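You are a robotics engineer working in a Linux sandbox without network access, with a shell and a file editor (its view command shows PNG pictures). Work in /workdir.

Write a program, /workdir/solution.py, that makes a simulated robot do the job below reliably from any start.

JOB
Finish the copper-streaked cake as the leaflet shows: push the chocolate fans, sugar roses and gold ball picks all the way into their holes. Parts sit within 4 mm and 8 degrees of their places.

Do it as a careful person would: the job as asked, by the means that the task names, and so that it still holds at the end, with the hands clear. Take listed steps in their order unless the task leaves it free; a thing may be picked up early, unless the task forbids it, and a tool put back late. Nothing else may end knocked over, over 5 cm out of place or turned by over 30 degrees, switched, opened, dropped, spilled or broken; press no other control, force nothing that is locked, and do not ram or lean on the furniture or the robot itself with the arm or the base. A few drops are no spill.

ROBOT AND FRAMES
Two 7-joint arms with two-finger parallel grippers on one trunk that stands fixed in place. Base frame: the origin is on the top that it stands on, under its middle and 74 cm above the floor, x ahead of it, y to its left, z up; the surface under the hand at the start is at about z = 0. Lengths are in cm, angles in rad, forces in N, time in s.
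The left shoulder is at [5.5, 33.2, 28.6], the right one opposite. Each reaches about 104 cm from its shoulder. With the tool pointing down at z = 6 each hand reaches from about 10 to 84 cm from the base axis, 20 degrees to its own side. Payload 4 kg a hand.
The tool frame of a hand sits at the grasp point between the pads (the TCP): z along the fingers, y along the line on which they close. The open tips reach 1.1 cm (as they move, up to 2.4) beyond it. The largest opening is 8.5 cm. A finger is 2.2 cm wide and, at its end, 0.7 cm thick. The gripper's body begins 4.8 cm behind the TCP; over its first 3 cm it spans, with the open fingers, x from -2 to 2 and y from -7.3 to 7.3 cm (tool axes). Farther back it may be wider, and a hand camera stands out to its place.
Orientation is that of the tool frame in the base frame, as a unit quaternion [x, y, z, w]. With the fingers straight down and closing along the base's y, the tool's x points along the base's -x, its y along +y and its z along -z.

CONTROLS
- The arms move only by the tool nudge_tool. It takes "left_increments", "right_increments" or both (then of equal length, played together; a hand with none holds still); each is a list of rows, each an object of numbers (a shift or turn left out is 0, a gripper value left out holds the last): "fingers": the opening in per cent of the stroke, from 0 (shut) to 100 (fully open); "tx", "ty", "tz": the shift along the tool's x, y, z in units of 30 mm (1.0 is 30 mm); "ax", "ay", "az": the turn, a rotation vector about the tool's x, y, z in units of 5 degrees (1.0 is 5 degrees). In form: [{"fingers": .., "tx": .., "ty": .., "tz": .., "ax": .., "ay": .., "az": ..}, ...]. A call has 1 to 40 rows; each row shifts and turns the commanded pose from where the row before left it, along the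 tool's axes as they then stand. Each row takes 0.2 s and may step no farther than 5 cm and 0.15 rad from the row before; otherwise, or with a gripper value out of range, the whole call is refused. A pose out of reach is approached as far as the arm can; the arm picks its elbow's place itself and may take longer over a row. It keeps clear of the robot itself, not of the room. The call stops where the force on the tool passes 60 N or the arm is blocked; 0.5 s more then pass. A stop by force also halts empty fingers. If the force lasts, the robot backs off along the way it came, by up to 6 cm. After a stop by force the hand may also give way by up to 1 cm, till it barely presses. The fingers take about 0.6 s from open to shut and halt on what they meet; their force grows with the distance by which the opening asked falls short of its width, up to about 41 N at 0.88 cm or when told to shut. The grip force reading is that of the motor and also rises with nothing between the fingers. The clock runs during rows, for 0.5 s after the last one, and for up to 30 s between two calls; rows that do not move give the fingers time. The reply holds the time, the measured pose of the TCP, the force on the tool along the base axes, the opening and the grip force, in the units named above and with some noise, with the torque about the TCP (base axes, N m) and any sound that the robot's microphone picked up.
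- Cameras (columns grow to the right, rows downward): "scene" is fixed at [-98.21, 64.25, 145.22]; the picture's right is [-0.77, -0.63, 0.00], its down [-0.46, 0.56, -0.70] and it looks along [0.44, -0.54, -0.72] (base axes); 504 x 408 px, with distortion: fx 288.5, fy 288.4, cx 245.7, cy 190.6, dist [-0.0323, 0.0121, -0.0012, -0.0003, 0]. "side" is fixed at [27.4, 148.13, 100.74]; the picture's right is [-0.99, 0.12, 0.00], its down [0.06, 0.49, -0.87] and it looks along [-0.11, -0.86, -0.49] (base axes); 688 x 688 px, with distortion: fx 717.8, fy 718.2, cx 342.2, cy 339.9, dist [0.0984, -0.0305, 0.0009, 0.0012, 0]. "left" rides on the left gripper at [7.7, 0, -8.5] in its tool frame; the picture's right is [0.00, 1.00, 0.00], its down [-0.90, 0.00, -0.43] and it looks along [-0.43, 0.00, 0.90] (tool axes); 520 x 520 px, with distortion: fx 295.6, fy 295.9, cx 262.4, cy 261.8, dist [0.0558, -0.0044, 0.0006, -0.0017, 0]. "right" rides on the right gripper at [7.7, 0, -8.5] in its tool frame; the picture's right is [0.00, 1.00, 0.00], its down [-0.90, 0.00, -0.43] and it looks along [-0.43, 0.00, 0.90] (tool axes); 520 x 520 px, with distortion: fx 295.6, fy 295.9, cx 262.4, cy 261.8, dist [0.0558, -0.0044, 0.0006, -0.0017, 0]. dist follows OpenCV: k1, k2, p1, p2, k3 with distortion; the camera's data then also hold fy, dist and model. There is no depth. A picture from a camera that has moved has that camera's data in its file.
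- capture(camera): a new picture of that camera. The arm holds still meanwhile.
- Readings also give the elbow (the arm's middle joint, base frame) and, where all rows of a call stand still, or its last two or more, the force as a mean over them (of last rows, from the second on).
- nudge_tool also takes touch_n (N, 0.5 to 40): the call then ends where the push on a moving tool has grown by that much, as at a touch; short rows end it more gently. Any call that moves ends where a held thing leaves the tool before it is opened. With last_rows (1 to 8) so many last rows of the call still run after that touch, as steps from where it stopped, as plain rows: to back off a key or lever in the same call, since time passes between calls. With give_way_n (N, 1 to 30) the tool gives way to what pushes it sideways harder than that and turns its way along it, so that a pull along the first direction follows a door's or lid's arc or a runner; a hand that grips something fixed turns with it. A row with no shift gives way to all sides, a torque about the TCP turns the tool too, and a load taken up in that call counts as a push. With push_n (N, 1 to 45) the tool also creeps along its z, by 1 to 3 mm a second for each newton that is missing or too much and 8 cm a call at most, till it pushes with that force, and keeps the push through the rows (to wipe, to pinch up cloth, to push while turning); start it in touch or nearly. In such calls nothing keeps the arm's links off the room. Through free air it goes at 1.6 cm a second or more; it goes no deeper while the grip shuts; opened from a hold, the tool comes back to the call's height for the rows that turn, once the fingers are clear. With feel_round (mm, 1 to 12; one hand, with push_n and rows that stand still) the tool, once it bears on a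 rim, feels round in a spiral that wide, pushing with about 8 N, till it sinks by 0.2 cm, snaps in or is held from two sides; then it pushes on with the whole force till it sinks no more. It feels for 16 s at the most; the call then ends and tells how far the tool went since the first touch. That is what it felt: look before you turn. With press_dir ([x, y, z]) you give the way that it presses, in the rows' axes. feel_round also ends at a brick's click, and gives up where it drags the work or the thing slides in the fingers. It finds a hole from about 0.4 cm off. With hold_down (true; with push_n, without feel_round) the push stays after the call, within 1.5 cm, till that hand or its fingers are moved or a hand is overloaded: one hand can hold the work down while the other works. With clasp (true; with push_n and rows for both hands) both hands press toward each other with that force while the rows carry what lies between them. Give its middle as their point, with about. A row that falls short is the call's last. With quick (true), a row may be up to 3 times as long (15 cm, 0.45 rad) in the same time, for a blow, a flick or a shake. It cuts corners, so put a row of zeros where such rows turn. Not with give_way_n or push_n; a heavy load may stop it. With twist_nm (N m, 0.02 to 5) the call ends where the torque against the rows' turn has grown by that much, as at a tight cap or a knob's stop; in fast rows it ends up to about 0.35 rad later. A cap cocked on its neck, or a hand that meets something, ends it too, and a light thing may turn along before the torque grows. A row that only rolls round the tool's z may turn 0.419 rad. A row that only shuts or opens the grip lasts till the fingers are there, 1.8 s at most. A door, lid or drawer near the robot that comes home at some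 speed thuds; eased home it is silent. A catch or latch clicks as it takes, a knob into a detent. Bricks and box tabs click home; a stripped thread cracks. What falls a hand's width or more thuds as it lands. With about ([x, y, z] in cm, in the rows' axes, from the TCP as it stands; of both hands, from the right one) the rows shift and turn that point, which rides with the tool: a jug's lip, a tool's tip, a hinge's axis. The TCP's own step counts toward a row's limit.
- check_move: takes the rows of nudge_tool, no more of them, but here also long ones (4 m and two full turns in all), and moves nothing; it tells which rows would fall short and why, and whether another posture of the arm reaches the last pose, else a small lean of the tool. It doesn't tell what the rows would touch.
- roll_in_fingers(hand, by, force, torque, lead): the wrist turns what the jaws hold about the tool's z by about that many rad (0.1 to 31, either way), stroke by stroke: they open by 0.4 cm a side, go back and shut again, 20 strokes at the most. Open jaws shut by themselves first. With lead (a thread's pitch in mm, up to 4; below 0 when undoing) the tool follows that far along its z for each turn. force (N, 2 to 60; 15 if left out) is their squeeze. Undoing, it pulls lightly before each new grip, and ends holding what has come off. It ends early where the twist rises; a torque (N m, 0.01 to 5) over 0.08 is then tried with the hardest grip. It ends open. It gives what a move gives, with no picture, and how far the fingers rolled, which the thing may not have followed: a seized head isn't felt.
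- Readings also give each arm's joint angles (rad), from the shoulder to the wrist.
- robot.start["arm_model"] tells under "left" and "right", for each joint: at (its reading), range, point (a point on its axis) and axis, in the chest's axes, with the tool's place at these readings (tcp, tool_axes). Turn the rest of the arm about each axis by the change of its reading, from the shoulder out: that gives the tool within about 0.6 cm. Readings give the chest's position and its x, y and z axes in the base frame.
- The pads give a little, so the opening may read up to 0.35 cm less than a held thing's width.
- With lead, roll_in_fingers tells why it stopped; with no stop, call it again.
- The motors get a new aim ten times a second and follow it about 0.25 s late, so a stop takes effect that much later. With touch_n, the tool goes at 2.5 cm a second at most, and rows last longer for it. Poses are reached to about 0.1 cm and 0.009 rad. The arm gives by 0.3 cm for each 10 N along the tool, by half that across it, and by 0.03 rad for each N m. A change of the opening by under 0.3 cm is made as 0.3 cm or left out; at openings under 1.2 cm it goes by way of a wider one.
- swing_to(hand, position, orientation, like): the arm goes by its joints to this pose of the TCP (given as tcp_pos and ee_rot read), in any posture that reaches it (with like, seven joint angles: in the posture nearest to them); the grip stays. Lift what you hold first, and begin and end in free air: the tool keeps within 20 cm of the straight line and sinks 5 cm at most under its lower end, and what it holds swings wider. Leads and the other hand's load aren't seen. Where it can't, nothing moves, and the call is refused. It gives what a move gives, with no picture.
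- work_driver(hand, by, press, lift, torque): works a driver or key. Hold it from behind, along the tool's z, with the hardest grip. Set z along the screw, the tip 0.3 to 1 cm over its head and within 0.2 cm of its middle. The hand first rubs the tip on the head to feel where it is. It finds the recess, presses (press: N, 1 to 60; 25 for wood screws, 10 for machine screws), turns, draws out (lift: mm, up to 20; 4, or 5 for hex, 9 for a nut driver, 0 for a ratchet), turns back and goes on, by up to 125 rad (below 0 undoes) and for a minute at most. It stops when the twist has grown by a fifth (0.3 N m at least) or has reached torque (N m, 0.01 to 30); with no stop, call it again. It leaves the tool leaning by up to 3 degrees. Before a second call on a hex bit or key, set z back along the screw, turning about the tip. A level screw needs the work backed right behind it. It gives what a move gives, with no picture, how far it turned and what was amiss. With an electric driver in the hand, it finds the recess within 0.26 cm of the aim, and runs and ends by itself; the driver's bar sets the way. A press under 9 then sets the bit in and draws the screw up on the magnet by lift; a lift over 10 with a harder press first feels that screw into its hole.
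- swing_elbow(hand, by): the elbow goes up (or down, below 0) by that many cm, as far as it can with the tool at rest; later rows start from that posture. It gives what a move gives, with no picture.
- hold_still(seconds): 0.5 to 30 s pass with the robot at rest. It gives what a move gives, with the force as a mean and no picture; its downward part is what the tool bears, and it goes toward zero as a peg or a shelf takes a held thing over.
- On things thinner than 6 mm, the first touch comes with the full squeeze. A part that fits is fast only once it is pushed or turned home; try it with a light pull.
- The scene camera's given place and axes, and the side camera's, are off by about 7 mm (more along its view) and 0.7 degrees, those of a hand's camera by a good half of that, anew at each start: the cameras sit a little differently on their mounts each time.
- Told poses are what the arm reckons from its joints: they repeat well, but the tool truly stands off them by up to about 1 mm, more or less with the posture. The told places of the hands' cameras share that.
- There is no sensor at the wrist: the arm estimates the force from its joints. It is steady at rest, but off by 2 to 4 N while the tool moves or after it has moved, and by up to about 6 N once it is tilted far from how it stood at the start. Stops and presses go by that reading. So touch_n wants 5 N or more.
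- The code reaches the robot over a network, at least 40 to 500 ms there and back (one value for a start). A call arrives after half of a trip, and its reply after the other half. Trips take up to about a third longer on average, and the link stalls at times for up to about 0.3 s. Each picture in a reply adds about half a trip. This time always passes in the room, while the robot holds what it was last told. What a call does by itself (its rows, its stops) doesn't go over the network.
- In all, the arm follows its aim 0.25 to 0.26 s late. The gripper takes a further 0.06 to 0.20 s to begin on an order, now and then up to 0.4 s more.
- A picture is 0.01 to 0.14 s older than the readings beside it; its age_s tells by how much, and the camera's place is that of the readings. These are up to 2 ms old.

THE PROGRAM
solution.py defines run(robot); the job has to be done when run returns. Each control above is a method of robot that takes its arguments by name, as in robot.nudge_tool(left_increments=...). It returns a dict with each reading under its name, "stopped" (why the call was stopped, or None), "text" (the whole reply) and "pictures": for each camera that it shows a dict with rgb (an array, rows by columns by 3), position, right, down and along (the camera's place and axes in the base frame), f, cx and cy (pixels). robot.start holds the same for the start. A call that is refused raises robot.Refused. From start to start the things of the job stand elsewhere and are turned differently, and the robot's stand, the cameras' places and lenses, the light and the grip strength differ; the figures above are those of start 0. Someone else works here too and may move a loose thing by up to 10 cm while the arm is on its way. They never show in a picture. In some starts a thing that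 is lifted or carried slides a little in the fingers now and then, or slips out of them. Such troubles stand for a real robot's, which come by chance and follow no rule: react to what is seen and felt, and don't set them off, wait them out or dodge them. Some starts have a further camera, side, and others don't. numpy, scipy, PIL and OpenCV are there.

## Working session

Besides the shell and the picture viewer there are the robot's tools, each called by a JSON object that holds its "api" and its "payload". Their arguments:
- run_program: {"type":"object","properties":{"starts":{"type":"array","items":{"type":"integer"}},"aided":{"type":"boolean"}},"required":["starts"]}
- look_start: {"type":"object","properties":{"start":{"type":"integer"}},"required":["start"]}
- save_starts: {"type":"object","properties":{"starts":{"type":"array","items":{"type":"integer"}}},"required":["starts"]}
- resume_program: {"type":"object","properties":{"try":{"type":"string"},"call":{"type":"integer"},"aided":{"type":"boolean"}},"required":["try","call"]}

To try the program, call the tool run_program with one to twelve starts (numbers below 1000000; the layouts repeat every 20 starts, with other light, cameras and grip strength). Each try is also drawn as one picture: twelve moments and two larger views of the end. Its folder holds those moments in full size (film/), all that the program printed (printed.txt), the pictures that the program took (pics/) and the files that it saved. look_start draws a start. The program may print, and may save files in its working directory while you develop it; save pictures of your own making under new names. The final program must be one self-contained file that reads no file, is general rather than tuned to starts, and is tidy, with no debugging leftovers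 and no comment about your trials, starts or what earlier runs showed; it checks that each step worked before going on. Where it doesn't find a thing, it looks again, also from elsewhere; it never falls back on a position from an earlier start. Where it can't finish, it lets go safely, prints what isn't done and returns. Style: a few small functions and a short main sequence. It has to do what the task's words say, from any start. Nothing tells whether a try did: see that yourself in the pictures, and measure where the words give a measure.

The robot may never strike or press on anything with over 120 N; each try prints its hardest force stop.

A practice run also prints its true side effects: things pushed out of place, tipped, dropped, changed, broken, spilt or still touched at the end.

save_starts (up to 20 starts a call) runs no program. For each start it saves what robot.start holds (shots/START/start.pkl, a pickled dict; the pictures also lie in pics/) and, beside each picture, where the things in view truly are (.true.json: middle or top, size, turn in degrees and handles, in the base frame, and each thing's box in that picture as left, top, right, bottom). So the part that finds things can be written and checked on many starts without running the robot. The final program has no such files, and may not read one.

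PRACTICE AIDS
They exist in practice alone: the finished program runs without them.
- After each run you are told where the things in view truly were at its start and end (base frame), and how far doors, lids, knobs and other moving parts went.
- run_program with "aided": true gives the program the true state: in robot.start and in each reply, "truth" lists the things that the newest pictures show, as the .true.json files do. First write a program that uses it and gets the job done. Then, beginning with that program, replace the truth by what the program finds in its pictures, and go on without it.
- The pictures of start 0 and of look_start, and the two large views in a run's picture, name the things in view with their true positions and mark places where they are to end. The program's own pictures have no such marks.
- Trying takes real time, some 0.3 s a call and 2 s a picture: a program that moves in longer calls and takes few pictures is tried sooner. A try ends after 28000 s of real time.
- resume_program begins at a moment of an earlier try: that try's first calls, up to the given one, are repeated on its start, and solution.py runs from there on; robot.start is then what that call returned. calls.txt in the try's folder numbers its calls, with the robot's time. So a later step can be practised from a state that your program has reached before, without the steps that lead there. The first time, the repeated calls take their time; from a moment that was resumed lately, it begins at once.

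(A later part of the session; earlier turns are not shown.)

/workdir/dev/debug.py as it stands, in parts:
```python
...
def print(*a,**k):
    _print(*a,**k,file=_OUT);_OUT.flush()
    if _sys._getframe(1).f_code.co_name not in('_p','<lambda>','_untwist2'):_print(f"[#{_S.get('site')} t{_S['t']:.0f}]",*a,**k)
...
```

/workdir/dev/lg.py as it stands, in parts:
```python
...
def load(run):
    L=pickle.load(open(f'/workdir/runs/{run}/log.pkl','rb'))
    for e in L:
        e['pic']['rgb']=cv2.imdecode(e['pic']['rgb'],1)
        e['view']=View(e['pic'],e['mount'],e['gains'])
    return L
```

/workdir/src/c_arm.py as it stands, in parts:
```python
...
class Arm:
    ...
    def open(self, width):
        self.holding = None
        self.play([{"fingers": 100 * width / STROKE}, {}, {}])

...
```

{"api": "run_program", "payload": {"starts": [412,413,414,415,416,417,418,419,426,429]}}

```text
start 412: the program ran to its end; ended at 859 s after 522 calls; force stops 0; side effects: none; picture: runs/026_start412/film.png
truly, at the start (base frame, cm): copper-streaked cake middle [29.2, 30.0, 10.4], turned -90.0 degrees; copper chocolate fan middle [24.1, 7.0, 5.3], turned -90.0 degrees; copper chocolate fan middle [24.1, -2.0, 5.3], turned -90.0 degrees; large gold ball pick middle [23.9, 65.1, 4.3], turned -90.0 degrees; large gold ball pick middle [24.0, 58.1, 4.3], turned -90.0 degrees; white sugar rose middle [18.4, 9.5, 3.9], turned -90.0 degrees; pink sugar rose middle [18.6, 2.6, 3.9], turned -90.0 degrees; pink sugar rose middle [18.6, -4.4, 3.9], turned -90.0 degrees; small gold ball pick middle [23.9, 51.0, 3.7], turned -90.0 degrees; small gold ball pick middle [18.5, 49.1, 3.7], turned -90.0 degrees; small gold ball pick middle [18.5, 54.9, 3.7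], turned -90.0 degrees; small gold ball pick middle [18.5, 60.7, 3.7], turned -90.0 degrees; small gold ball pick middle [18.5, 66.5, 3.7], turned -90.0 degrees; cake topper leaflet middle [60.5, -5.5, 13.3], turned -92.0 degrees; low turntable platter middle [29.2, 30.0, 3.7], turned to -0.0 degrees (shut 0.0, open 360.0); cake topper board middle [31.7, 30.0, 1.7], turned -90.0 degrees
truly, at the end (base frame, cm): copper-streaked cake middle [29.2, 30.0, 10.4], turned -91.0 degrees; copper chocolate fan middle [34.9, 26.6, 17.8], turned -119.0 degrees; copper chocolate fan middle [35.0, 33.2, 17.8], turned -63.0 degrees; large gold ball pick middle [30.4, 36.8, 16.8], turned -91.0 degrees; large gold ball pick middle [30.3, 27.6, 16.8], turned -92.0 degrees; white sugar rose middle [30.2, 32.3, 16.4], turned -91.0 degrees; pink sugar rose middle [29.7, 23.1, 16.4], turned -91.0 degrees; pink sugar rose middle [25.5, 35.9, 16.4], turned -91.0 degrees; small gold ball pick middle [21.8, 32.7, 16.2], turned -93.0 degrees; small gold ball pick middle [20.1, 26.1, 12.2], turned -66.0 degrees; small gold ball pick middle [20.0, 33.8, 9.8], turned -112.0 degrees; small gold ball pick middle [25.2, 24.6, 16.2], turned -91.0 degrees; small gold ball pick middle [25.4, 30.9, 16.2], turned -92.0 degrees; low turntable platter middle [29.2, 30.0, 3.7], turned to -0.6 degrees (shut 0.0, open 360.0); cake topper board middle [31.7, 30.0, 1.7], turned -90.0 degrees; cake topper leaflet middle [60.5, -5.5, 13.3], turned -92.0 degrees
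truly, parts that move: low turntable platter turns from 0 (shut) to 360 (open) degrees: -0 at the start, -77.3 to 1.1 on the way, -0.6 at the end

start 413: the program ran to its end; ended at 11 s after 6 calls; force stops 0; side effects: none; picture: runs/026_start413/film.png
truly, at the start (base frame, cm): copper-streaked cake middle [29.2, 30.0, 10.4], turned -90.0 degrees; copper chocolate fan middle [24.1, 7.0, 5.3], turned -90.0 degrees; copper chocolate fan middle [24.1, -2.0, 5.3], turned -90.0 degrees; large gold ball pick middle [23.9, 65.1, 4.3], turned -90.0 degrees; large gold ball pick middle [24.0, 58.1, 4.3], turned -90.0 degrees; white sugar rose middle [18.4, 9.5, 3.9], turned -90.0 degrees; pink sugar rose middle [18.6, 2.6, 3.9], turned -90.0 degrees; pink sugar rose middle [18.6, -4.4, 3.9], turned -90.0 degrees; small gold ball pick middle [23.9, 51.0, 3.7], turned -90.0 degrees; small gold ball pick middle [18.5, 49.1, 3.7], turned -90.0 degrees; small gold ball pick middle [18.5, 54.9, 3.7], turned -90.0 degrees; small gold ball pick middle [18.5, 60.7, 3.7], turned -90.0 degrees; small gold ball pick middle [18.5, 66.5, 3.7], turned -90.0 degrees; cake topper leaflet middle [60.8, -1.6, 13.3], turned -90.0 degrees; low turntable platter middle [29.2, 30.0, 3.7], turned to -0.0 degrees (shut 0.0, open 360.0); cake topper board middle [31.7, 30.0, 1.7], turned -90.0 degrees
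truly, at the end (base frame, cm): copper-streaked cake middle [29.2, 30.0, 10.4], turned -90.0 degrees; copper chocolate fan middle [24.1, 7.0, 5.3], turned -90.0 degrees; copper chocolate fan middle [24.1, -2.0, 5.3], turned -90.0 degrees; large gold ball pick middle [23.9, 65.1, 4.3], turned -90.0 degrees; large gold ball pick middle [24.0, 58.1, 4.3], turned -90.0 degrees; white sugar rose middle [18.4, 9.5, 3.9], turned -90.0 degrees; pink sugar rose middle [18.6, 2.6, 3.9], turned -90.0 degrees; pink sugar rose middle [18.6, -4.4, 3.9], turned -90.0 degrees; small gold ball pick middle [23.9, 51.0, 3.7], turned -90.0 degrees; small gold ball pick middle [18.5, 49.1, 3.7], turned -90.0 degrees; small gold ball pick middle [18.5, 54.9, 3.7], turned -90.0 degrees; small gold ball pick middle [18.5, 60.7, 3.7], turned -90.0 degrees; small gold ball pick middle [18.5, 66.5, 3.7], turned -90.0 degrees; low turntable platter middle [29.2, 30.0, 3.7], turned to -0.0 degrees (shut 0.0, open 360.0); cake topper board middle [31.7, 30.0, 1.7], turned -90.0 degrees; cake topper leaflet middle [60.8, -1.6, 13.3], turned -90.0 degrees
truly, parts that move: low turntable platter turns from 0 (shut) to 360 (open) degrees: -0 at the start, -0 to -0 on the way, -0 at the end
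[#None t7] a pose is out of reach
[#None t8] a pose is out of reach
[#None t9] a pose is out of reach
[#None t9] Stopped early: the work could not be sighted
[#None t10] Not done: part 1 of the leaflet, a chocolate fan
[#None t10] Not done: part 2 of the leaflet, a chocolate fan
[#None t10] Not done: part 3 of the leaflet, a large ball pick
[#None t10] Not done: part 4 of the leaflet, a large ball pick
[#None t10] Not done: part 5 of the leaflet, a white rose
[#None t10] Not done: part 6 of the leaflet, a pink rose
[#None t10] Not done: part 7 of the leaflet, a pink rose
[#None t10] Not done: part 8 of the leaflet, a small ball pick
[#None t10] Not done: part 9 of the leaflet, a small ball pick
[#None t10] Not done: part 10 of the leaflet, a small ball pick
[#None t10] Not done: part 11 of the leaflet, a small ball pick
[#None t10] Not done: part 12 of the leaflet, a small ball pick

start 414: the program ran to its end; ended at 806 s after 538 calls; force stops 0; side effects: none; picture: runs/026_start414/film.png
truly, at the start (base frame, cm): copper-streaked cake middle [29.2, 30.0, 10.4], turned -90.0 degrees; copper chocolate fan middle [24.1, 7.0, 5.3], turned -90.0 degrees; copper chocolate fan middle [24.1, -2.0, 5.3], turned -90.0 degrees; large gold ball pick middle [23.9, 65.1, 4.3], turned -90.0 degrees; large gold ball pick middle [24.0, 58.1, 4.3], turned -90.0 degrees; white sugar rose middle [18.4, 9.5, 3.9], turned -90.0 degrees; pink sugar rose middle [18.6, 2.6, 3.9], turned -90.0 degrees; pink sugar rose middle [18.6, -4.4, 3.9], turned -90.0 degrees; small gold ball pick middle [23.9, 51.0, 3.7], turned -90.0 degrees; small gold ball pick middle [18.5, 49.1, 3.7], turned -90.0 degrees; small gold ball pick middle [18.5, 54.9, 3.7], turned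 -90.0 degrees; small gold ball pick middle [18.5, 60.7, 3.7], turned -90.0 degrees; small gold ball pick middle [18.5, 66.5, 3.7], turned -90.0 degrees; cake topper leaflet middle [60.1, -6.6, 13.3], turned -88.0 degrees; low turntable platter middle [29.2, 30.0, 3.7], turned to -0.0 degrees (shut 0.0, open 360.0); low turntable middle [29.2, 30.0, 2.1], turned -90.0 degrees
truly, at the end (base frame, cm): copper-streaked cake middle [29.3, 30.0, 10.4], turned -89.0 degrees; copper chocolate fan middle [35.1, 26.8, 17.8], turned -117.0 degrees; copper chocolate fan middle [35.0, 33.4, 17.8], turned -61.0 degrees; large gold ball pick middle [30.4, 36.8, 16.8], turned -88.0 degrees; large gold ball pick middle [30.5, 27.7, 16.8], turned -88.0 degrees; white sugar rose middle [30.2, 32.3, 16.4], turned -86.0 degrees; pink sugar rose middle [30.0, 23.1, 16.4], turned -85.0 degrees; pink sugar rose middle [25.4, 35.8, 16.4], turned -88.0 degrees; small gold ball pick middle [21.8, 32.4, 16.2], turned -88.0 degrees; small gold ball pick middle [20.3, 25.8, 12.2], turned -64.0 degrees; small gold ball pick middle [20.0, 33.5, 9.8], turned -110.0 degrees; small gold ball pick middle [25.4, 24.5, 16.2], turned -88.0 degrees; small gold ball pick middle [25.4, 30.7, 16.2], turned -88.0 degrees; low turntable platter middle [29.2, 30.0, 3.7], turned to 0.9 degrees (shut 0.0, open 360.0); low turntable middle [29.2, 30.0, 2.1], turned -90.0 degrees; cake topper board middle [31.7, 30.0, 1.7], turned -90.0 degrees
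truly, parts that move: low turntable platter turns from 0 (shut) to 360 (open) degrees: -0 at the start, -78.5 to 0.9 on the way, 0.9 at the end
[#7 t439] small ball pick: the part has slid in the fingers; trying again
[#9 t550] small ball pick: the part has slid in the fingers; trying again

start 415: the program ran to its end; ended at 636 s after 520 calls; force stops 0; side effects: none; picture: runs/026_start415/film.png
truly, at the start (base frame, cm): copper-streaked cake middle [29.2, 30.0, 10.4], turned -90.0 degrees; copper chocolate fan middle [24.1, 7.0, 5.3], turned -90.0 degrees; copper chocolate fan middle [24.1, -2.0, 5.3], turned -90.0 degrees; large gold ball pick middle [23.9, 65.1, 4.3], turned -90.0 degrees; large gold ball pick middle [24.0, 58.1, 4.3], turned -90.0 degrees; white sugar rose middle [18.4, 9.5, 3.9], turned -90.0 degrees; pink sugar rose middle [18.6, 2.6, 3.9], turned -90.0 degrees; pink sugar rose middle [18.6, -4.4, 3.9], turned -90.0 degrees; small gold ball pick middle [23.9, 51.0, 3.7], turned -90.0 degrees; small gold ball pick middle [18.5, 49.1, 3.7], turned -90.0 degrees; small gold ball pick middle [18.5, 54.9, 3.7], turned -90.0 degrees; small gold ball pick middle [18.5, 60.7, 3.7], turned -90.0 degrees; small gold ball pick middle [18.5, 66.5, 3.7], turned -90.0 degrees; cake topper leaflet middle [60.6, -5.1, 13.3], turned -91.0 degrees; low turntable platter middle [29.2, 30.0, 3.7], turned to -0.0 degrees (shut 0.0, open 360.0); cake topper board middle [31.7, 30.0, 1.7], turned -90.0 degrees
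truly, at the end (base frame, cm): copper-streaked cake middle [29.2, 30.0, 10.4], turned -89.0 degrees; copper chocolate fan middle [35.0, 26.7, 17.8], turned -117.0 degrees; copper chocolate fan middle [34.9, 33.3, 17.8], turned -61.0 degrees; large gold ball pick middle [30.3, 36.8, 16.8], turned -91.0 degrees; large gold ball pick middle [30.5, 27.6, 16.8], turned -90.0 degrees; white sugar rose middle [30.2, 32.3, 16.4], turned -84.0 degrees; pink sugar rose middle [29.9, 23.1, 16.4], turned -85.0 degrees; pink sugar rose middle [25.3, 35.7, 16.4], turned -91.0 degrees; small gold ball pick middle [21.8, 32.4, 16.2], turned -86.0 degrees; small gold ball pick middle [20.2, 25.8, 12.2], turned -64.0 degrees; small gold ball pick middle [20.0, 33.6, 9.8], turned -110.0 degrees; small gold ball pick middle [25.3, 24.5, 16.2], turned -86.0 degrees; small gold ball pick middle [25.4, 30.7, 16.2], turned -85.0 degrees; low turntable platter middle [29.2, 30.0, 3.7], turned to 0.7 degrees (shut 0.0, open 360.0); cake topper board middle [31.7, 30.0, 1.7], turned -90.0 degrees; cake topper leaflet middle [60.6, -5.1, 13.3], turned -91.0 degrees
truly, parts that move: low turntable platter turns from 0 (shut) to 360 (open) degrees: -0 at the start, -78.7 to 2.9 on the way, 0.7 at the end

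start 416: the program ran to its end; ended at 752 s after 538 calls; force stops 0; side effects: none; picture: runs/026_start416/film.png
truly, at the start (base frame, cm): copper-streaked cake middle [29.2, 30.0, 10.4], turned -90.0 degrees; copper chocolate fan middle [24.1, 7.0, 5.3], turned -90.0 degrees; copper chocolate fan middle [24.1, -2.0, 5.3], turned -90.0 degrees; large gold ball pick middle [23.9, 65.1, 4.3], turned -90.0 degrees; large gold ball pick middle [24.0, 58.1, 4.3], turned -90.0 degrees; white sugar rose middle [18.4, 9.5, 3.9], turned -90.0 degrees; pink sugar rose middle [18.6, 2.6, 3.9], turned -90.0 degrees; pink sugar rose middle [18.6, -4.4, 3.9], turned -90.0 degrees; small gold ball pick middle [23.9, 51.0, 3.7], turned -90.0 degrees; small gold ball pick middle [18.5, 49.1, 3.7], turned -90.0 degrees; small gold ball pick middle [18.5, 54.9, 3.7], turned -90.0 degrees; small gold ball pick middle [18.5, 60.7, 3.7], turned -90.0 degrees; small gold ball pick middle [18.5, 66.5, 3.7], turned -90.0 degrees; cake topper leaflet middle [61.2, -4.7, 13.3], turned -90.0 degrees; low turntable platter middle [29.2, 30.0, 3.7], turned to -0.0 degrees (shut 0.0, open 360.0); cake topper board middle [31.7, 30.0, 1.7], turned -90.0 degrees
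truly, at the end (base frame, cm): copper-streaked cake middle [29.2, 30.0, 10.4], turned -89.0 degrees; copper chocolate fan middle [35.1, 26.8, 17.8], turned -117.0 degrees; copper chocolate fan middle [34.9, 33.5, 17.8], turned -61.0 degrees; large gold ball pick middle [30.3, 36.9, 16.8], turned -89.0 degrees; large gold ball pick middle [30.4, 27.8, 16.8], turned -91.0 degrees; white sugar rose middle [30.1, 32.3, 16.4], turned -89.0 degrees; pink sugar rose middle [30.0, 23.1, 16.4], turned -90.0 degrees; pink sugar rose middle [25.2, 35.7, 16.4], turned -89.0 degrees; small gold ball pick middle [21.7, 32.4, 16.2], turned -90.0 degrees; small gold ball pick middle [20.3, 25.7, 12.2], turned -63.0 degrees; small gold ball pick middle [25.4, 24.5, 16.2], turned -90.0 degrees; small gold ball pick middle [25.4, 30.7, 16.2], turned -87.0 degrees; low turntable platter middle [29.2, 30.0, 3.7], turned to 1.4 degrees (shut 0.0, open 360.0); cake topper board middle [31.7, 30.0, 1.7], turned -90.0 degrees; cake topper leaflet middle [61.2, -4.7, 13.3], turned -90.0 degrees
truly, parts that move: low turntable platter turns from 0 (shut) to 360 (open) degrees: -0 at the start, -78.7 to 2.6 on the way, 1.4 at the end
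[#1 t137] chocolate fan: the part has slid in the fingers; trying again
[#1 t156] chocolate fan: the part has slid in the fingers; trying again

start 417: the program ran to its end; ended at 820 s after 547 calls; force stops 0; side effects: none; picture: runs/026_start417/film.png
truly, at the start (base frame, cm): copper-streaked cake middle [29.2, 30.0, 10.4], turned -90.0 degrees; copper chocolate fan middle [24.1, 7.0, 5.3], turned -90.0 degrees; copper chocolate fan middle [24.1, -2.0, 5.3], turned -90.0 degrees; large gold ball pick middle [23.9, 65.1, 4.3], turned -90.0 degrees; large gold ball pick middle [24.0, 58.1, 4.3], turned -90.0 degrees; white sugar rose middle [18.4, 9.5, 3.9], turned -90.0 degrees; pink sugar rose middle [18.6, 2.6, 3.9], turned -90.0 degrees; pink sugar rose middle [18.6, -4.4, 3.9], turned -90.0 degrees; small gold ball pick middle [23.9, 51.0, 3.7], turned -90.0 degrees; small gold ball pick middle [18.5, 49.1, 3.7], turned -90.0 degrees; small gold ball pick middle [18.5, 54.9, 3.7], turned -90.0 degrees; small gold ball pick middle [18.5, 60.7, 3.7], turned -90.0 degrees; small gold ball pick middle [18.5, 66.5, 3.7], turned -90.0 degrees; cake topper leaflet middle [60.1, -6.4, 13.3], turned -91.0 degrees; low turntable platter middle [29.2, 30.0, 3.7], turned to -0.0 degrees (shut 0.0, open 360.0); cake topper board middle [31.7, 30.0, 1.7], turned -90.0 degrees
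truly, at the end (base frame, cm): copper-streaked cake middle [29.2, 30.0, 10.4], turned -88.0 degrees; copper chocolate fan middle [35.1, 26.8, 17.8], turned -116.0 degrees; copper chocolate fan middle [34.9, 33.4, 17.8], turned -60.0 degrees; large gold ball pick middle [30.2, 36.7, 16.8], turned -88.0 degrees; large gold ball pick middle [30.4, 27.7, 16.8], turned -88.0 degrees; white sugar rose middle [30.1, 32.3, 16.4], turned -86.0 degrees; pink sugar rose middle [30.1, 23.0, 16.4], turned -80.0 degrees; pink sugar rose middle [25.2, 35.7, 16.4], turned -88.0 degrees; small gold ball pick middle [21.7, 32.3, 16.2], turned -89.0 degrees; small gold ball pick middle [20.3, 25.6, 12.2], turned -62.0 degrees; small gold ball pick middle [19.9, 33.4, 9.8], turned -109.0 degrees; small gold ball pick middle [25.4, 24.4, 16.2], turned -89.0 degrees; small gold ball pick middle [25.4, 30.6, 16.2], turned -87.0 degrees; low turntable platter middle [29.2, 30.0, 3.7], turned to 1.8 degrees (shut 0.0, open 360.0); cake topper board middle [31.7, 30.0, 1.7], turned -90.0 degrees; cake topper leaflet middle [60.1, -6.4, 13.3], turned -91.0 degrees
truly, parts that move: low turntable platter turns from 0 (shut) to 360 (open) degrees: -0 at the start, -79.4 to 2.6 on the way, 1.8 at the end
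[#0 t95] chocolate fan: the part has slid in the fingers; trying again
[#0 t112] chocolate fan: the part has slid in the fingers; trying again
[#1 t181] chocolate fan: the part has slid in the fingers; trying again

start 418: the program ran to its end; ended at 11 s after 6 calls; force stops 0; side effects: none; picture: runs/026_start418/film.png
truly, at the start (base frame, cm): copper-streaked cake middle [29.2, 30.0, 10.4], turned -90.0 degrees; copper chocolate fan middle [24.1, 7.0, 5.3], turned -90.0 degrees; copper chocolate fan middle [24.1, -2.0, 5.3], turned -90.0 degrees; large gold ball pick middle [23.9, 65.1, 4.3], turned -90.0 degrees; large gold ball pick middle [24.0, 58.1, 4.3], turned -90.0 degrees; white sugar rose middle [18.4, 9.5, 3.9], turned -90.0 degrees; pink sugar rose middle [18.6, 2.6, 3.9], turned -90.0 degrees; pink sugar rose middle [18.6, -4.4, 3.9], turned -90.0 degrees; small gold ball pick middle [23.9, 51.0, 3.7], turned -90.0 degrees; small gold ball pick middle [18.5, 49.1, 3.7], turned -90.0 degrees; small gold ball pick middle [18.5, 54.9, 3.7], turned -90.0 degrees; small gold ball pick middle [18.5, 60.7, 3.7], turned -90.0 degrees; small gold ball pick middle [18.5, 66.5, 3.7], turned -90.0 degrees; cake topper leaflet middle [59.4, -3.6, 13.3], turned -90.0 degrees; low turntable platter middle [29.2, 30.0, 3.7], turned to -0.0 degrees (shut 0.0, open 360.0); cake topper board middle [31.7, 30.0, 1.7], turned -90.0 degrees
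truly, at the end (base frame, cm): copper-streaked cake middle [29.2, 30.0, 10.4], turned -90.0 degrees; copper chocolate fan middle [24.1, 7.0, 5.3], turned -90.0 degrees; copper chocolate fan middle [24.1, -2.0, 5.3], turned -90.0 degrees; large gold ball pick middle [23.9, 65.1, 4.3], turned -90.0 degrees; large gold ball pick middle [24.0, 58.1, 4.3], turned -90.0 degrees; white sugar rose middle [18.4, 9.5, 3.9], turned -90.0 degrees; pink sugar rose middle [18.6, 2.6, 3.9], turned -90.0 degrees; pink sugar rose middle [18.6, -4.4, 3.9], turned -90.0 degrees; small gold ball pick middle [23.9, 51.0, 3.7], turned -90.0 degrees; small gold ball pick middle [18.5, 49.1, 3.7], turned -90.0 degrees; small gold ball pick middle [18.5, 54.9, 3.7], turned -90.0 degrees; small gold ball pick middle [18.5, 60.7, 3.7], turned -90.0 degrees; small gold ball pick middle [18.5, 66.5, 3.7], turned -90.0 degrees; low turntable platter middle [29.2, 30.0, 3.7], turned to -0.0 degrees (shut 0.0, open 360.0); cake topper board middle [31.7, 30.0, 1.7], turned -90.0 degrees; cake topper leaflet middle [59.4, -3.6, 13.3], turned -90.0 degrees
truly, parts that move: low turntable platter turns from 0 (shut) to 360 (open) degrees: -0 at the start, -0 to -0 on the way, -0 at the end
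[#None t7] a pose is out of reach
[#None t8] a pose is out of reach
[#None t9] a pose is out of reach
[#None t9] Stopped early: the work could not be sighted
[#None t11] Not done: part 1 of the leaflet, a chocolate fan
[#None t11] Not done: part 2 of the leaflet, a chocolate fan
[#None t11] Not done: part 3 of the leaflet, a large ball pick
[#None t11] Not done: part 4 of the leaflet, a large ball pick
[#None t11] Not done: part 5 of the leaflet, a white rose
[#None t11] Not done: part 6 of the leaflet, a pink rose
[#None t11] Not done: part 7 of the leaflet, a pink rose
[#None t11] Not done: part 8 of the leaflet, a small ball pick
[#None t11] Not done: part 9 of the leaflet, a small ball pick
[#None t11] Not done: part 10 of the leaflet, a small ball pick
[#None t11] Not done: part 11 of the leaflet, a small ball pick
[#None t11] Not done: part 12 of the leaflet, a small ball pick

start 419: the program ran to its end; ended at 882 s after 522 calls; force stops 0; side effects: none; picture: runs/026_start419/film.png
truly, at the start (base frame, cm): copper-streaked cake middle [29.2, 30.0, 10.4], turned -90.0 degrees; copper chocolate fan middle [24.1, 7.0, 5.3], turned -90.0 degrees; copper chocolate fan middle [24.1, -2.0, 5.3], turned -90.0 degrees; large gold ball pick middle [23.9, 65.1, 4.3], turned -90.0 degrees; large gold ball pick middle [24.0, 58.1, 4.3], turned -90.0 degrees; white sugar rose middle [18.4, 9.5, 3.9], turned -90.0 degrees; pink sugar rose middle [18.6, 2.6, 3.9], turned -90.0 degrees; pink sugar rose middle [18.6, -4.4, 3.9], turned -90.0 degrees; small gold ball pick middle [23.9, 51.0, 3.7], turned -90.0 degrees; small gold ball pick middle [18.5, 49.1, 3.7], turned -90.0 degrees; small gold ball pick middle [18.5, 54.9, 3.7], turned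 -90.0 degrees; small gold ball pick middle [18.5, 60.7, 3.7], turned -90.0 degrees; small gold ball pick middle [18.5, 66.5, 3.7], turned -90.0 degrees; cake topper leaflet middle [60.9, -4.3, 13.3], turned -89.0 degrees; low turntable platter middle [29.2, 30.0, 3.7], turned to -0.0 degrees (shut 0.0, open 360.0); cake topper board middle [31.7, 30.0, 1.7], turned -90.0 degrees
truly, at the end (base frame, cm): copper-streaked cake middle [29.2, 30.0, 10.4], turned -90.0 degrees; copper chocolate fan middle [34.9, 26.7, 17.8], turned -118.0 degrees; copper chocolate fan middle [35.0, 33.3, 17.8], turned -62.0 degrees; large gold ball pick middle [30.4, 36.8, 16.8], turned -91.0 degrees; large gold ball pick middle [30.3, 27.7, 16.8], turned -91.0 degrees; white sugar rose middle [30.2, 32.3, 16.4], turned -89.0 degrees; pink sugar rose middle [29.8, 23.1, 16.4], turned -88.0 degrees; pink sugar rose middle [25.4, 35.8, 16.4], turned -91.0 degrees; small gold ball pick middle [21.8, 32.6, 16.2], turned -93.0 degrees; small gold ball pick middle [20.1, 26.0, 12.2], turned -65.0 degrees; small gold ball pick middle [20.0, 33.7, 9.8], turned -110.0 degrees; small gold ball pick middle [25.2, 24.6, 16.2], turned -92.0 degrees; small gold ball pick middle [25.4, 30.8, 16.2], turned -92.0 degrees; low turntable platter middle [29.2, 30.0, 3.7], turned to -0.1 degrees (shut 0.0, open 360.0); cake topper board middle [31.7, 30.0, 1.7], turned -90.0 degrees; cake topper leaflet middle [60.9, -4.3, 13.3], turned -89.0 degrees
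truly, parts that move: low turntable platter turns from 0 (shut) to 360 (open) degrees: -0 at the start, -78.8 to 3.3 on the way, -0.1 at the end

start 426: the program ran to its end; ended at 768 s after 536 calls; force stops 0; side effects: none; picture: runs/026_start426/film.png
truly, at the start (base frame, cm): copper-streaked cake middle [29.2, 30.0, 10.4], turned -90.0 degrees; copper chocolate fan middle [24.1, 7.0, 5.3], turned -90.0 degrees; copper chocolate fan middle [24.1, -2.0, 5.3], turned -90.0 degrees; large gold ball pick middle [23.9, 65.1, 4.3], turned -90.0 degrees; large gold ball pick middle [24.0, 58.1, 4.3], turned -90.0 degrees; white sugar rose middle [18.4, 9.5, 3.9], turned -90.0 degrees; pink sugar rose middle [18.6, 2.6, 3.9], turned -90.0 degrees; pink sugar rose middle [18.6, -4.4, 3.9], turned -90.0 degrees; small gold ball pick middle [23.9, 51.0, 3.7], turned -90.0 degrees; small gold ball pick middle [18.5, 49.1, 3.7], turned -90.0 degrees; small gold ball pick middle [18.5, 54.9, 3.7], turned -90.0 degrees; small gold ball pick middle [18.5, 60.7, 3.7], turned -90.0 degrees; small gold ball pick middle [18.5, 66.5, 3.7], turned -90.0 degrees; cake topper leaflet middle [60.1, -7.7, 13.3], turned -89.0 degrees; low turntable platter middle [29.2, 30.0, 3.7], turned to -0.0 degrees (shut 0.0, open 360.0); cake topper board middle [31.7, 30.0, 1.7], turned -90.0 degrees
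truly, at the end (base frame, cm): copper-streaked cake middle [29.1, 29.9, 10.4], turned -90.0 degrees; copper chocolate fan middle [34.9, 26.7, 17.8], turned -118.0 degrees; copper chocolate fan middle [34.9, 33.3, 17.8], turned -62.0 degrees; large gold ball pick middle [30.3, 36.7, 16.8], turned -90.0 degrees; large gold ball pick middle [30.4, 27.6, 16.8], turned -88.0 degrees; white sugar rose middle [30.1, 32.2, 16.4], turned -77.0 degrees; pink sugar rose middle [29.8, 23.0, 16.4], turned -88.0 degrees; pink sugar rose middle [25.3, 35.7, 16.4], turned -85.0 degrees; small gold ball pick middle [21.7, 32.5, 16.2], turned -88.0 degrees; small gold ball pick middle [20.1, 25.8, 12.2], turned -63.0 degrees; small gold ball pick middle [19.9, 33.6, 9.8], turned -110.0 degrees; small gold ball pick middle [25.1, 24.5, 16.2], turned -89.0 degrees; small gold ball pick middle [25.3, 30.7, 16.2], turned -86.0 degrees; low turntable platter middle [29.2, 30.0, 3.7], turned to 0.5 degrees (shut 0.0, open 360.0); cake topper board middle [31.7, 30.0, 1.7], turned -90.0 degrees; cake topper leaflet middle [60.1, -7.7, 13.3], turned -89.0 degrees
truly, parts that move: low turntable platter turns from 0 (shut) to 360 (open) degrees: -0 at the start, -78.3 to 1.9 on the way, 0.5 at the end
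[#3 t236] large ball pick: the part has slid in the fingers; trying again
[#3 t252] large ball pick: the part has slid in the fingers; trying again

start 429: the program ran to its end; ended at 645 s after 520 calls; force stops 0; side effects: none; picture: runs/026_start429/film.png
truly, at the start (base frame, cm): copper-streaked cake middle [29.2, 30.0, 10.4], turned -90.0 degrees; copper chocolate fan middle [24.1, 7.0, 5.3], turned -90.0 degrees; copper chocolate fan middle [24.1, -2.0, 5.3], turned -90.0 degrees; large gold ball pick middle [23.9, 65.1, 4.3], turned -90.0 degrees; large gold ball pick middle [24.0, 58.1, 4.3], turned -90.0 degrees; white sugar rose middle [18.4, 9.5, 3.9], turned -90.0 degrees; pink sugar rose middle [18.6, 2.6, 3.9], turned -90.0 degrees; pink sugar rose middle [18.6, -4.4, 3.9], turned -90.0 degrees; small gold ball pick middle [23.9, 51.0, 3.7], turned -90.0 degrees; small gold ball pick middle [18.5, 49.1, 3.7], turned -90.0 degrees; small gold ball pick middle [18.5, 54.9, 3.7], turned -90.0 degrees; small gold ball pick middle [18.5, 60.7, 3.7], turned -90.0 degrees; small gold ball pick middle [18.5, 66.5, 3.7], turned -90.0 degrees; cake topper leaflet middle [60.0, -5.5, 13.3], turned -89.0 degrees; low turntable platter middle [29.2, 30.0, 3.7], turned to -0.0 degrees (shut 0.0, open 360.0); low turntable middle [29.2, 30.0, 2.1], turned -90.0 degrees
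truly, at the end (base frame, cm): copper-streaked cake middle [29.3, 29.9, 10.4], turned -88.0 degrees; copper chocolate fan middle [35.1, 26.8, 17.8], turned -116.0 degrees; copper chocolate fan middle [34.9, 33.4, 17.8], turned -59.0 degrees; large gold ball pick middle [30.3, 36.7, 16.8], turned -86.0 degrees; large gold ball pick middle [30.6, 27.7, 16.8], turned -87.0 degrees; white sugar rose middle [30.2, 32.3, 16.4], turned -83.0 degrees; pink sugar rose middle [30.1, 23.0, 16.4], turned -83.0 degrees; pink sugar rose middle [25.2, 35.6, 16.4], turned -87.0 degrees; small gold ball pick middle [21.8, 32.3, 16.2], turned -89.0 degrees; small gold ball pick middle [20.4, 25.6, 12.2], turned -62.0 degrees; small gold ball pick middle [20.0, 33.4, 9.8], turned -109.0 degrees; small gold ball pick middle [25.4, 24.4, 16.2], turned -87.0 degrees; small gold ball pick middle [25.5, 30.6, 16.2], turned -88.0 degrees; low turntable platter middle [29.2, 30.0, 3.7], turned to 1.8 degrees (shut 0.0, open 360.0); low turntable middle [29.2, 30.0, 2.1], turned -90.0 degrees; cake topper board middle [31.7, 30.0, 1.7], turned -90.0 degrees
truly, parts that move: low turntable platter turns from 0 (shut) to 360 (open) degrees: -0 at the start, -78.8 to 1.8 on the way, 1.8 at the end
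```

```bash
cd /workdir && for r in 413 418; do cat runs/026_start$r/calls.txt | cut -c1-250; python - <<EOF
import pickle,numpy as np
np.set_printoptions(precision=2,suppress=True,linewidth=170)
M=pickle.load(open('/workdir/runs/026_start$r/mov.pkl','rb'))
for m in M: print(m['t'],m['fn'],m['hand'],m['p'],m['R'][:,0],m['R'][:,2],m['q'],m['stopped'])
EOF
done; ls shots
```

```text
1 3.4 s nudge_tool
2 6.7 s nudge_tool
3 7.8 s nudge_tool
4 8.8 s nudge_tool
5 9.7 s nudge_tool
6 10.5 s nudge_tool
3.4 travel right [ 35.92 -16.01  29.54] [0. 1. 0.] [ 0. -0. -1.] [ 0.79  0.1   0.31  1.79 -0.03  1.25  1.1 ] None
6.7 travel left [27.15 43.37 29.45] [-0.41  0.91 -0.  ] [ 0.01 -0.   -1.  ] [-1.21  1.17 -2.45  2.02  0.73  2.05  3.06] None
7.8 travel left [27.21 43.25 29.46] [-0.41  0.91 -0.  ] [ 0.01  0.   -1.  ] [-1.2   1.16 -2.44  2.02  0.73  2.05  3.06] None
8.8 travel left [27.21 43.26 29.46] [-0.41  0.91 -0.  ] [ 0.01  0.   -1.  ] [-1.2   1.16 -2.44  2.02  0.73  2.05  3.06] None
9.7 clear left [27.11 43.21 29.51] [-0.41  0.91 -0.  ] [ 0.01  0.   -1.  ] [-1.21  1.16 -2.44  2.02  0.73  2.05  3.06] None
10.5 clear right [ 35.93 -15.99  29.53] [ 0.  1. -0.] [ 0. -0. -1.] [ 0.79  0.1   0.31  1.79 -0.03  1.25  1.1 ] None
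1 3.4 s nudge_tool
2 6.9 s nudge_tool
3 8.0 s nudge_tool
4 9.1 s nudge_tool
5 10.0 s nudge_tool
6 10.9 s nudge_tool
3.4 travel right [ 35.98 -16.02  29.55] [-0.  1.  0.] [ 0.  0. -1.] [ 0.78  0.1   0.3   1.79 -0.04  1.25  1.1 ] None
6.9 travel left [27.2  43.18 29.39] [-0.4   0.91 -0.  ] [ 0. -0. -1.] [-1.2   1.17 -2.44  2.02  0.73  2.05  3.06] None
8.0 travel left [27.2  43.19 29.52] [-0.41  0.91  0.  ] [ 0.  0. -1.] [-1.2   1.16 -2.44  2.02  0.73  2.05  3.06] None
9.1 travel left [27.23 43.06 29.5 ] [-0.41  0.91  0.  ] [ 0.  0. -1.] [-1.2   1.16 -2.44  2.02  0.73  2.05  3.06] None
10.0 clear left [27.23 43.07 29.5 ] [-0.41  0.91  0.  ] [ 0.  0. -1.] [-1.2   1.16 -2.44  2.02  0.73  2.05  3.06] None
10.9 clear right [ 35.98 -15.96  29.4 ] [-0.  1.  0.] [-0.  0. -1.] [ 0.78  0.11  0.3   1.79 -0.03  1.25  1.1 ] None
0
1
10
11
12
13
14
15
16
17
18
19
2
3
4
5
6
7
8
9
```

{"api": "save_starts", "payload": {"starts": [413,418]}}

```text
shots/413: start.pkl, pics/000_scene.true.json, pics/000_right.true.json, pics/000_left.true.json, pics/000_side.true.json
shots/418: start.pkl, pics/000_scene.true.json, pics/000_right.true.json, pics/000_left.true.json, pics/000_side.true.json
```

```bash
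cd /workdir && python - <<EOF
import pickle,numpy as np,glob
np.set_printoptions(precision=2,suppress=True,linewidth=170)
for s in list(range(20))+[413,418]:
    S=pickle.load(open(f'shots/{s}/start.pkl','rb'))
    print(s,np.array(S['left_tcp_pos']),np.array(S['left_ee_rot']),np.array(S['left_joint angles']),np.array(S['right_tcp_pos']),np.array(S['right_joint angles']),S['chest position'])
print(S['arm_model']['left'])
import os
for r in sorted(glob.glob('runs/02[1-6]_*')):
    try:M=pickle.load(open(r+'/mov.pkl','rb'))
    except Exception as e: continue
    m=[m for m in M if m['hand']=='left']
    print(r,m[0]['p'],m[0]['q'],m[2]['q'] if len(m)>2 else '')
EOF
```

```text
0 [ 6.24 67.63 44.38] [0. 1. 0. 0.] [-1.23  0.08  0.38  1.34 -0.03  1.73 -1.54] [37.42  3.53 31.37] [ 0.87  0.42  0.02  1.3  -0.01  1.42  2.29] [-0.0, -0.0, 28.58]
1 [ 6.3  67.79 44.38] [0. 1. 0. 0.] [-1.1   0.09  0.53  1.34 -0.04  1.73 -1.52] [37.48  3.12 31.44] [ 0.87  0.41  0.04  1.31 -0.02  1.42  2.3 ] [0.01, -0.01, 28.58]
2 [ 6.2  67.56 38.28] [0. 1. 0. 0.] [-1.5   0.07  0.07  1.54 -0.01  1.53 -1.57] [37.53  2.52 31.36] [ 0.85  0.4   0.01  1.33 -0.01  1.41  2.3 ] [-0.0, -0.0, 28.59]
3 [ 6.25 67.67 42.84] [0. 1. 0. 0.] [-1.22  0.07  0.39  1.4  -0.03  1.68 -1.54] [37.33  4.68 31.37] [ 0.87  0.44 -0.    1.27  0.    1.43  2.27] [0.01, 0.0, 28.57]
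4 [ 6.22 67.58 43.1 ] [-0.  1.  0.  0.] [-1.22  0.07  0.39  1.39 -0.03  1.68 -1.54] [37.03  6.58 31.37] [ 0.92  0.47  0.03  1.22 -0.02  1.45  2.25] [-0.01, -0.02, 28.59]
5 [ 6.27 67.75 39.89] [0. 1. 0. 0.] [-1.45  0.07  0.13  1.49 -0.01  1.58 -1.56] [37.59  1.05 31.34] [ 0.84  0.38  0.04  1.37 -0.02  1.4   2.33] [-0.01, 0.0, 28.58]
6 [ 6.3  67.72 44.35] [0. 1. 0. 0.] [-1.22  0.08  0.39  1.34 -0.03  1.72 -1.53] [37.58  0.88 31.38] [ 0.81  0.37 -0.01  1.37  0.    1.4   2.32] [0.01, 0.0, 28.57]
7 [ 6.28 67.7  44.38] [0. 1. 0. 0.] [-1.25  0.08  0.35  1.34 -0.03  1.72 -1.54] [37.55  3.35 31.46] [ 0.85  0.41  0.    1.31 -0.    1.42  2.29] [-0.02, 0.01, 28.61]
8 [ 6.25 67.66 42.92] [0. 1. 0. 0.] [-1.19  0.07  0.42  1.4  -0.03  1.68 -1.53] [37.33  4.74 31.41] [ 0.87  0.44 -0.    1.27  0.    1.43  2.27] [0.01, -0.02, 28.56]
9 [ 6.21 67.7  44.36] [0. 1. 0. 0.] [-1.24  0.08  0.37  1.34 -0.03  1.72 -1.54] [36.92  7.19 31.41] [ 0.94  0.48  0.04  1.2  -0.02  1.46  2.24] [0.01, -0.01, 28.58]
10 [ 6.19 67.64 44.37] [0. 1. 0. 0.] [-1.23  0.08  0.39  1.34 -0.03  1.73 -1.53] [37.56  0.89 31.41] [ 0.82  0.37  0.01  1.37 -0.    1.4   2.33] [0.01, -0.0, 28.59]
11 [ 6.32 67.82 44.4 ] [0. 1. 0. 0.] [-1.1   0.09  0.53  1.34 -0.04  1.73 -1.52] [37.26  5.07 31.39] [ 0.89  0.45  0.02  1.26 -0.01  1.44  2.27] [-0.01, 0.01, 28.57]
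12 [ 6.16 67.72 31.35] [ 0.  1.  0. -0.] [-1.43  0.1   0.15  1.73 -0.01  1.31 -1.55] [37.37  3.5  31.37] [ 0.86  0.42 -0.    1.3   0.    1.42  2.28] [-0.01, 0.01, 28.58]
13 [ 6.2  67.47 39.7 ] [0. 1. 0. 0.] [-1.51  0.07  0.07  1.5  -0.    1.57 -1.57] [37.62  0.25 31.42] [ 0.82  0.36  0.02  1.39 -0.01  1.39  2.34] [-0.01, -0.0, 28.57]
14 [ 6.25 67.62 44.33] [ 0.  1. -0.  0.] [-1.22  0.08  0.39  1.34 -0.03  1.73 -1.53] [37.51  2.93 31.39] [ 0.86  0.41  0.02  1.32 -0.01  1.42  2.3 ] [0.0, 0.01, 28.59]
15 [ 6.28 67.66 44.38] [0. 1. 0. 0.] [-1.2   0.08  0.42  1.34 -0.03  1.73 -1.53] [37.34  5.21 31.41] [ 0.88  0.45 -0.    1.25  0.    1.44  2.26] [-0.01, 0.0, 28.58]
16 [ 6.23 67.48 38.91] [0. 1. 0. 0.] [-1.48  0.07  0.1   1.52 -0.01  1.55 -1.56] [37.39  4.   31.44] [ 0.86  0.43 -0.    1.29  0.    1.43  2.28] [-0.01, -0.01, 28.59]
17 [ 6.28 67.67 44.38] [0. 1. 0. 0.] [-1.2   0.08  0.41  1.34 -0.03  1.73 -1.53] [37.61  1.36 31.36] [ 0.83  0.38  0.01  1.36 -0.    1.4   2.32] [-0.0, -0.0, 28.58]
18 [ 6.2  67.5  38.17] [0. 1. 0. 0.] [-1.53  0.07  0.04  1.54 -0.    1.52 -1.57] [37.51  3.04 31.39] [ 0.87  0.41  0.04  1.32 -0.01  1.42  2.3 ] [-0.0, 0.01, 28.56]
19 [ 6.22 67.59 31.37] [0. 1. 0. 0.] [-1.54  0.1   0.04  1.73 -0.    1.31 -1.57] [37.2   5.36 31.35] [ 0.9   0.45  0.02  1.25 -0.01  1.44  2.26] [-0.02, 0.01, 28.58]
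413 [31.35 33.76 41.02] [-0.  1.  0.  0.] [-1.61  0.4  -2.1   1.64  0.34  1.7   2.66] [37.62  0.33 31.37] [ 0.85  0.36  0.06  1.39 -0.02  1.39  2.35] [-0.02, 0.0, 28.58]
418 [31.4  33.58 42.69] [0. 1. 0. 0.] [-1.49  0.45 -2.1   1.58  0.39  1.78  2.57] [37.3   5.02 31.39] [ 0.89  0.44  0.02  1.26 -0.01  1.44  2.27] [0.0, 0.01, 28.57]
{'at': [-1.48964, 0.44611, -2.10312, 1.5797, 0.3913, 1.78338, 2.5686], 'range': [[-3.05433, 3.05433], [-2.19911, 2.19911], [-3.05433, 3.05433], [0.03491, 2.53073], [-3.05433, 3.05433], [-2.04204, 2.04204], [-3.05433, 3.05433]], 'point': [[6.0, 33.0, -12.83], [5.46, 33.04, 0.0], [5.56, 42.14, 18.98], [5.94, 50.72, 38.2], [22.69, 39.21, 42.83], [31.39, 33.58, 45.07], [31.39, 33.58, 28.32]], 'axis': [[0.0, 0.0, -1.0], [-0.9967, 0.081, 0.0], [0.035, 0.43, 0.9022], [0.5688, 0.7337, -0.3717], [0.8214, -0.5299, 0.2109], [0.5419, 0.8404, 0.0011], [0.0006, 0.0009, -1.0]], 'slides': [False, False, False, False, False, False, False], 'tcp': [31.4, 33.59, 14.12], 'tool_axes': [[-1.0, -0.0002, -0.0006], [-0.0002, 1.0, 0.0009], [0.0006, 0.0009, -1.0]]}
runs/021_start101 [19.98 60.01 29.5 ] [-0.95  0.01  0.15  1.89 -0.01  1.24  1.11] [-1.02 -0.74 -1.33  1.72 -0.71  1.62 -0.28]
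runs/021_start102 [19.97 60.04 29.48] [-1.14  0.02 -0.04  1.88  0.    1.24  1.09] [-1.01 -0.74 -1.32  1.72 -0.71  1.62 -0.28]
runs/021_start103 [20.06 60.03 29.51] [-0.96  0.01  0.14  1.89  0.    1.24  1.1 ] [-1.01 -0.75 -1.32  1.72 -0.72  1.63 -0.27]
runs/021_start105 [19.99 60.02 29.46] [-0.95  0.01  0.14  1.89  0.    1.24  1.09] [-1.02 -0.75 -1.32  1.72 -0.72  1.63 -0.27]
runs/021_start119 [19.93 60.03 29.5 ] [-1.1   0.02 -0.01  1.89  0.    1.24  1.09] [-1.01 -0.74 -1.32  1.72 -0.71  1.63 -0.27]
runs/021_start124 [19.98 60.05 29.46] [-1.15  0.02 -0.06  1.88  0.01  1.24  1.1 ] [-1.01 -0.75 -1.31  1.72 -0.72  1.63 -0.27]
runs/022_start206 [19.98 60.   29.52] [-1.19  0.02 -0.1   1.88  0.01  1.24  1.09] [-1.02 -0.76 -1.31  1.72 -0.73  1.64 -0.26]
runs/022_start207 [20.02 59.94 29.45] [-1.23  0.02 -0.14  1.88  0.01  1.24  1.09] [-1.01 -0.74 -1.32  1.72 -0.72  1.62 -0.28]
runs/022_start208 [19.97 59.98 29.49] [-1.19  0.02 -0.1   1.88  0.01  1.24  1.09] [-1.02 -0.74 -1.32  1.72 -0.72  1.63 -0.27]
runs/022_start209 [19.96 59.99 29.48] [-1.16  0.02 -0.07  1.89  0.    1.24  1.09] [-1.02 -0.74 -1.32  1.72 -0.72  1.64 -0.27]
runs/022_start210 [20.01 59.99 29.47] [-0.97  0.01  0.12  1.89  0.    1.24  1.1 ] [-1.02 -0.74 -1.33  1.72 -0.71  1.62 -0.27]
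runs/022_start211 [19.95 59.98 29.48] [-1.26  0.02 -0.17  1.88  0.01  1.24  1.09] [ 0.46  0.23 -0.87  1.73  0.18  1.27 -1.37]
runs/022_start212 [19.98 60.04 29.49] [-0.97  0.02  0.13  1.89 -0.    1.24  1.11] [-1.02 -0.75 -1.32  1.72 -0.72  1.63 -0.27]
runs/022_start213 [19.92 60.01 29.47] [-0.95  0.01  0.15  1.89  0.    1.24  1.1 ] [-1.02 -0.74 -1.32  1.72 -0.71  1.63 -0.28]
runs/022_start214 [19.95 60.04 29.49] [-1.31  0.02 -0.22  1.88  0.01  1.24  1.09] [ 0.43  0.24 -0.89  1.72  0.19  1.27 -1.38]
runs/022_start215 [19.93 60.02 29.48] [-1.16  0.02 -0.06  1.89 -0.    1.24  1.1 ] [-1.02 -0.73 -1.33  1.71 -0.71  1.62 -0.28]
runs/022_start216 [19.94 60.02 29.49] [-0.99  0.01  0.11  1.89  0.    1.24  1.09] [-1.02 -0.74 -1.32  1.72 -0.72  1.63 -0.27]
runs/022_start217 [19.99 60.01 29.49] [-1.19  0.02 -0.1   1.88  0.01  1.24  1.09] [-1.02 -0.76 -1.31  1.72 -0.73  1.64 -0.26]
runs/023_start207 [20.02 59.94 29.45] [-1.23  0.02 -0.14  1.88  0.01  1.24  1.09] [-1.02 -0.76 -1.3   1.72 -0.73  1.64 -0.25]
runs/023_start214 [19.95 60.04 29.49] [-1.31  0.02 -0.22  1.88  0.01  1.24  1.1 ] [ 0.47  0.23 -0.86  1.72  0.19  1.27 -1.37]
runs/024_start300 [19.94 60.03 29.49] [-0.97  0.01  0.13  1.89 -0.    1.24  1.1 ] [-1.02 -0.76 -1.31  1.72 -0.73  1.64 -0.26]
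runs/024_start301 [19.99 60.04 29.47] [-0.98  0.01  0.12  1.89 -0.    1.24  1.1 ] [-1.02 -0.75 -1.32  1.72 -0.72  1.63 -0.27]
runs/024_start302 [20.04 60.06 29.49] [-0.91  0.01  0.19  1.89  0.    1.24  1.1 ] [-1.02 -0.75 -1.31  1.72 -0.72  1.64 -0.26]
runs/024_start303 [19.98 60.01 29.49] [-1.1   0.02 -0.01  1.89  0.    1.24  1.09] [-1.01 -0.73 -1.32  1.72 -0.71  1.62 -0.27]
runs/024_start304 [20.02 60.01 29.47] [-1.1   0.01 -0.01  1.89  0.    1.24  1.1 ] [-1.02 -0.73 -1.34  1.72 -0.71  1.62 -0.29]
runs/024_start305 [19.98 60.   29.49] [-0.98  0.01  0.12  1.89 -0.    1.24  1.1 ] [-1.01 -0.75 -1.32  1.72 -0.72  1.63 -0.27]
runs/024_start306 [20.02 60.   29.51] [-0.96  0.01  0.14  1.89 -0.    1.24  1.1 ] [-1.03 -0.75 -1.32  1.72 -0.72  1.64 -0.27]
runs/024_start307 [19.98 60.05 29.5 ] [-0.96  0.01  0.13  1.89  0.    1.24  1.09] [-1.02 -0.76 -1.3   1.72 -0.73  1.65 -0.25]
runs/024_start308 [19.92 60.03 29.5 ] [-1.34  0.02 -0.25  1.88  0.01  1.24  1.09] [ 0.5   0.22 -0.81  1.72  0.17  1.27 -1.35]
runs/024_start309 [19.99 60.03 29.55] [-0.98  0.01  0.12  1.89 -0.    1.24  1.1 ] [-1.02 -0.73 -1.34  1.72 -0.7   1.62 -0.28]
runs/024_start310 [20.02 60.   29.48] [-1.18  0.02 -0.09  1.89  0.01  1.24  1.09] [-1.02 -0.76 -1.3   1.72 -0.73  1.64 -0.26]
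runs/024_start311 [19.94 59.95 29.55] [-1.17  0.02 -0.07  1.88  0.    1.24  1.1 ] [-1.02 -0.74 -1.33  1.72 -0.71  1.62 -0.28]
runs/025_start305 [19.98 60.   29.49] [-0.98  0.01  0.12  1.89 -0.    1.24  1.1 ] [-1.01 -0.75 -1.32  1.72 -0.72  1.63 -0.27]
runs/025_start306 [20.02 60.03 29.51] [-0.96  0.01  0.14  1.89 -0.01  1.24  1.11] [-1.03 -0.74 -1.32  1.72 -0.72  1.63 -0.26]
runs/026_start412 [20.04 60.05 29.44] [-0.9   0.01  0.2   1.89  0.    1.24  1.1 ] [-1.02 -0.75 -1.31  1.72 -0.73  1.64 -0.26]
runs/026_start413 [27.15 43.37 29.45] [-1.21  1.17 -2.45  2.02  0.73  2.05  3.06] [-1.2   1.16 -2.44  2.02  0.73  2.05  3.06]
runs/026_start414 [19.99 60.02 29.45] [-0.96  0.01  0.13  1.89 -0.    1.24  1.1 ] [-1.02 -0.76 -1.31  1.72 -0.73  1.64 -0.26]
runs/026_start415 [19.97 59.99 29.51] [-0.9   0.01  0.21  1.89 -0.01  1.24  1.11] [-1.02 -0.74 -1.32  1.72 -0.72  1.62 -0.27]
runs/026_start416 [19.97 60.05 29.49] [-0.98  0.02  0.12  1.89 -0.    1.24  1.1 ] [-1.02 -0.75 -1.32  1.72 -0.72  1.63 -0.27]
runs/026_start417 [20.02 60.03 29.49] [-0.96  0.01  0.14  1.89 -0.    1.24  1.1 ] [-1.01 -0.75 -1.31  1.72 -0.72  1.63 -0.27]
runs/026_start418 [27.2  43.18 29.39] [-1.2   1.17 -2.44  2.02  0.73  2.05  3.06] [-1.2   1.16 -2.44  2.02  0.73  2.05  3.06]
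runs/026_start419 [19.99 59.96 29.51] [-0.96  0.01  0.14  1.89  0.    1.24  1.1 ] [-1.02 -0.75 -1.31  1.72 -0.72  1.64 -0.26]
runs/026_start426 [19.96 59.98 29.5 ] [-0.97  0.01  0.13  1.89 -0.    1.24  1.1 ] [-1.02 -0.74 -1.33  1.72 -0.71  1.62 -0.28]
runs/026_start429 [20.02 60.02 29.51] [-0.98  0.01  0.12  1.89 -0.    1.24  1.1 ] [-1.02 -0.75 -1.32  1.72 -0.72  1.63 -0.27]
```

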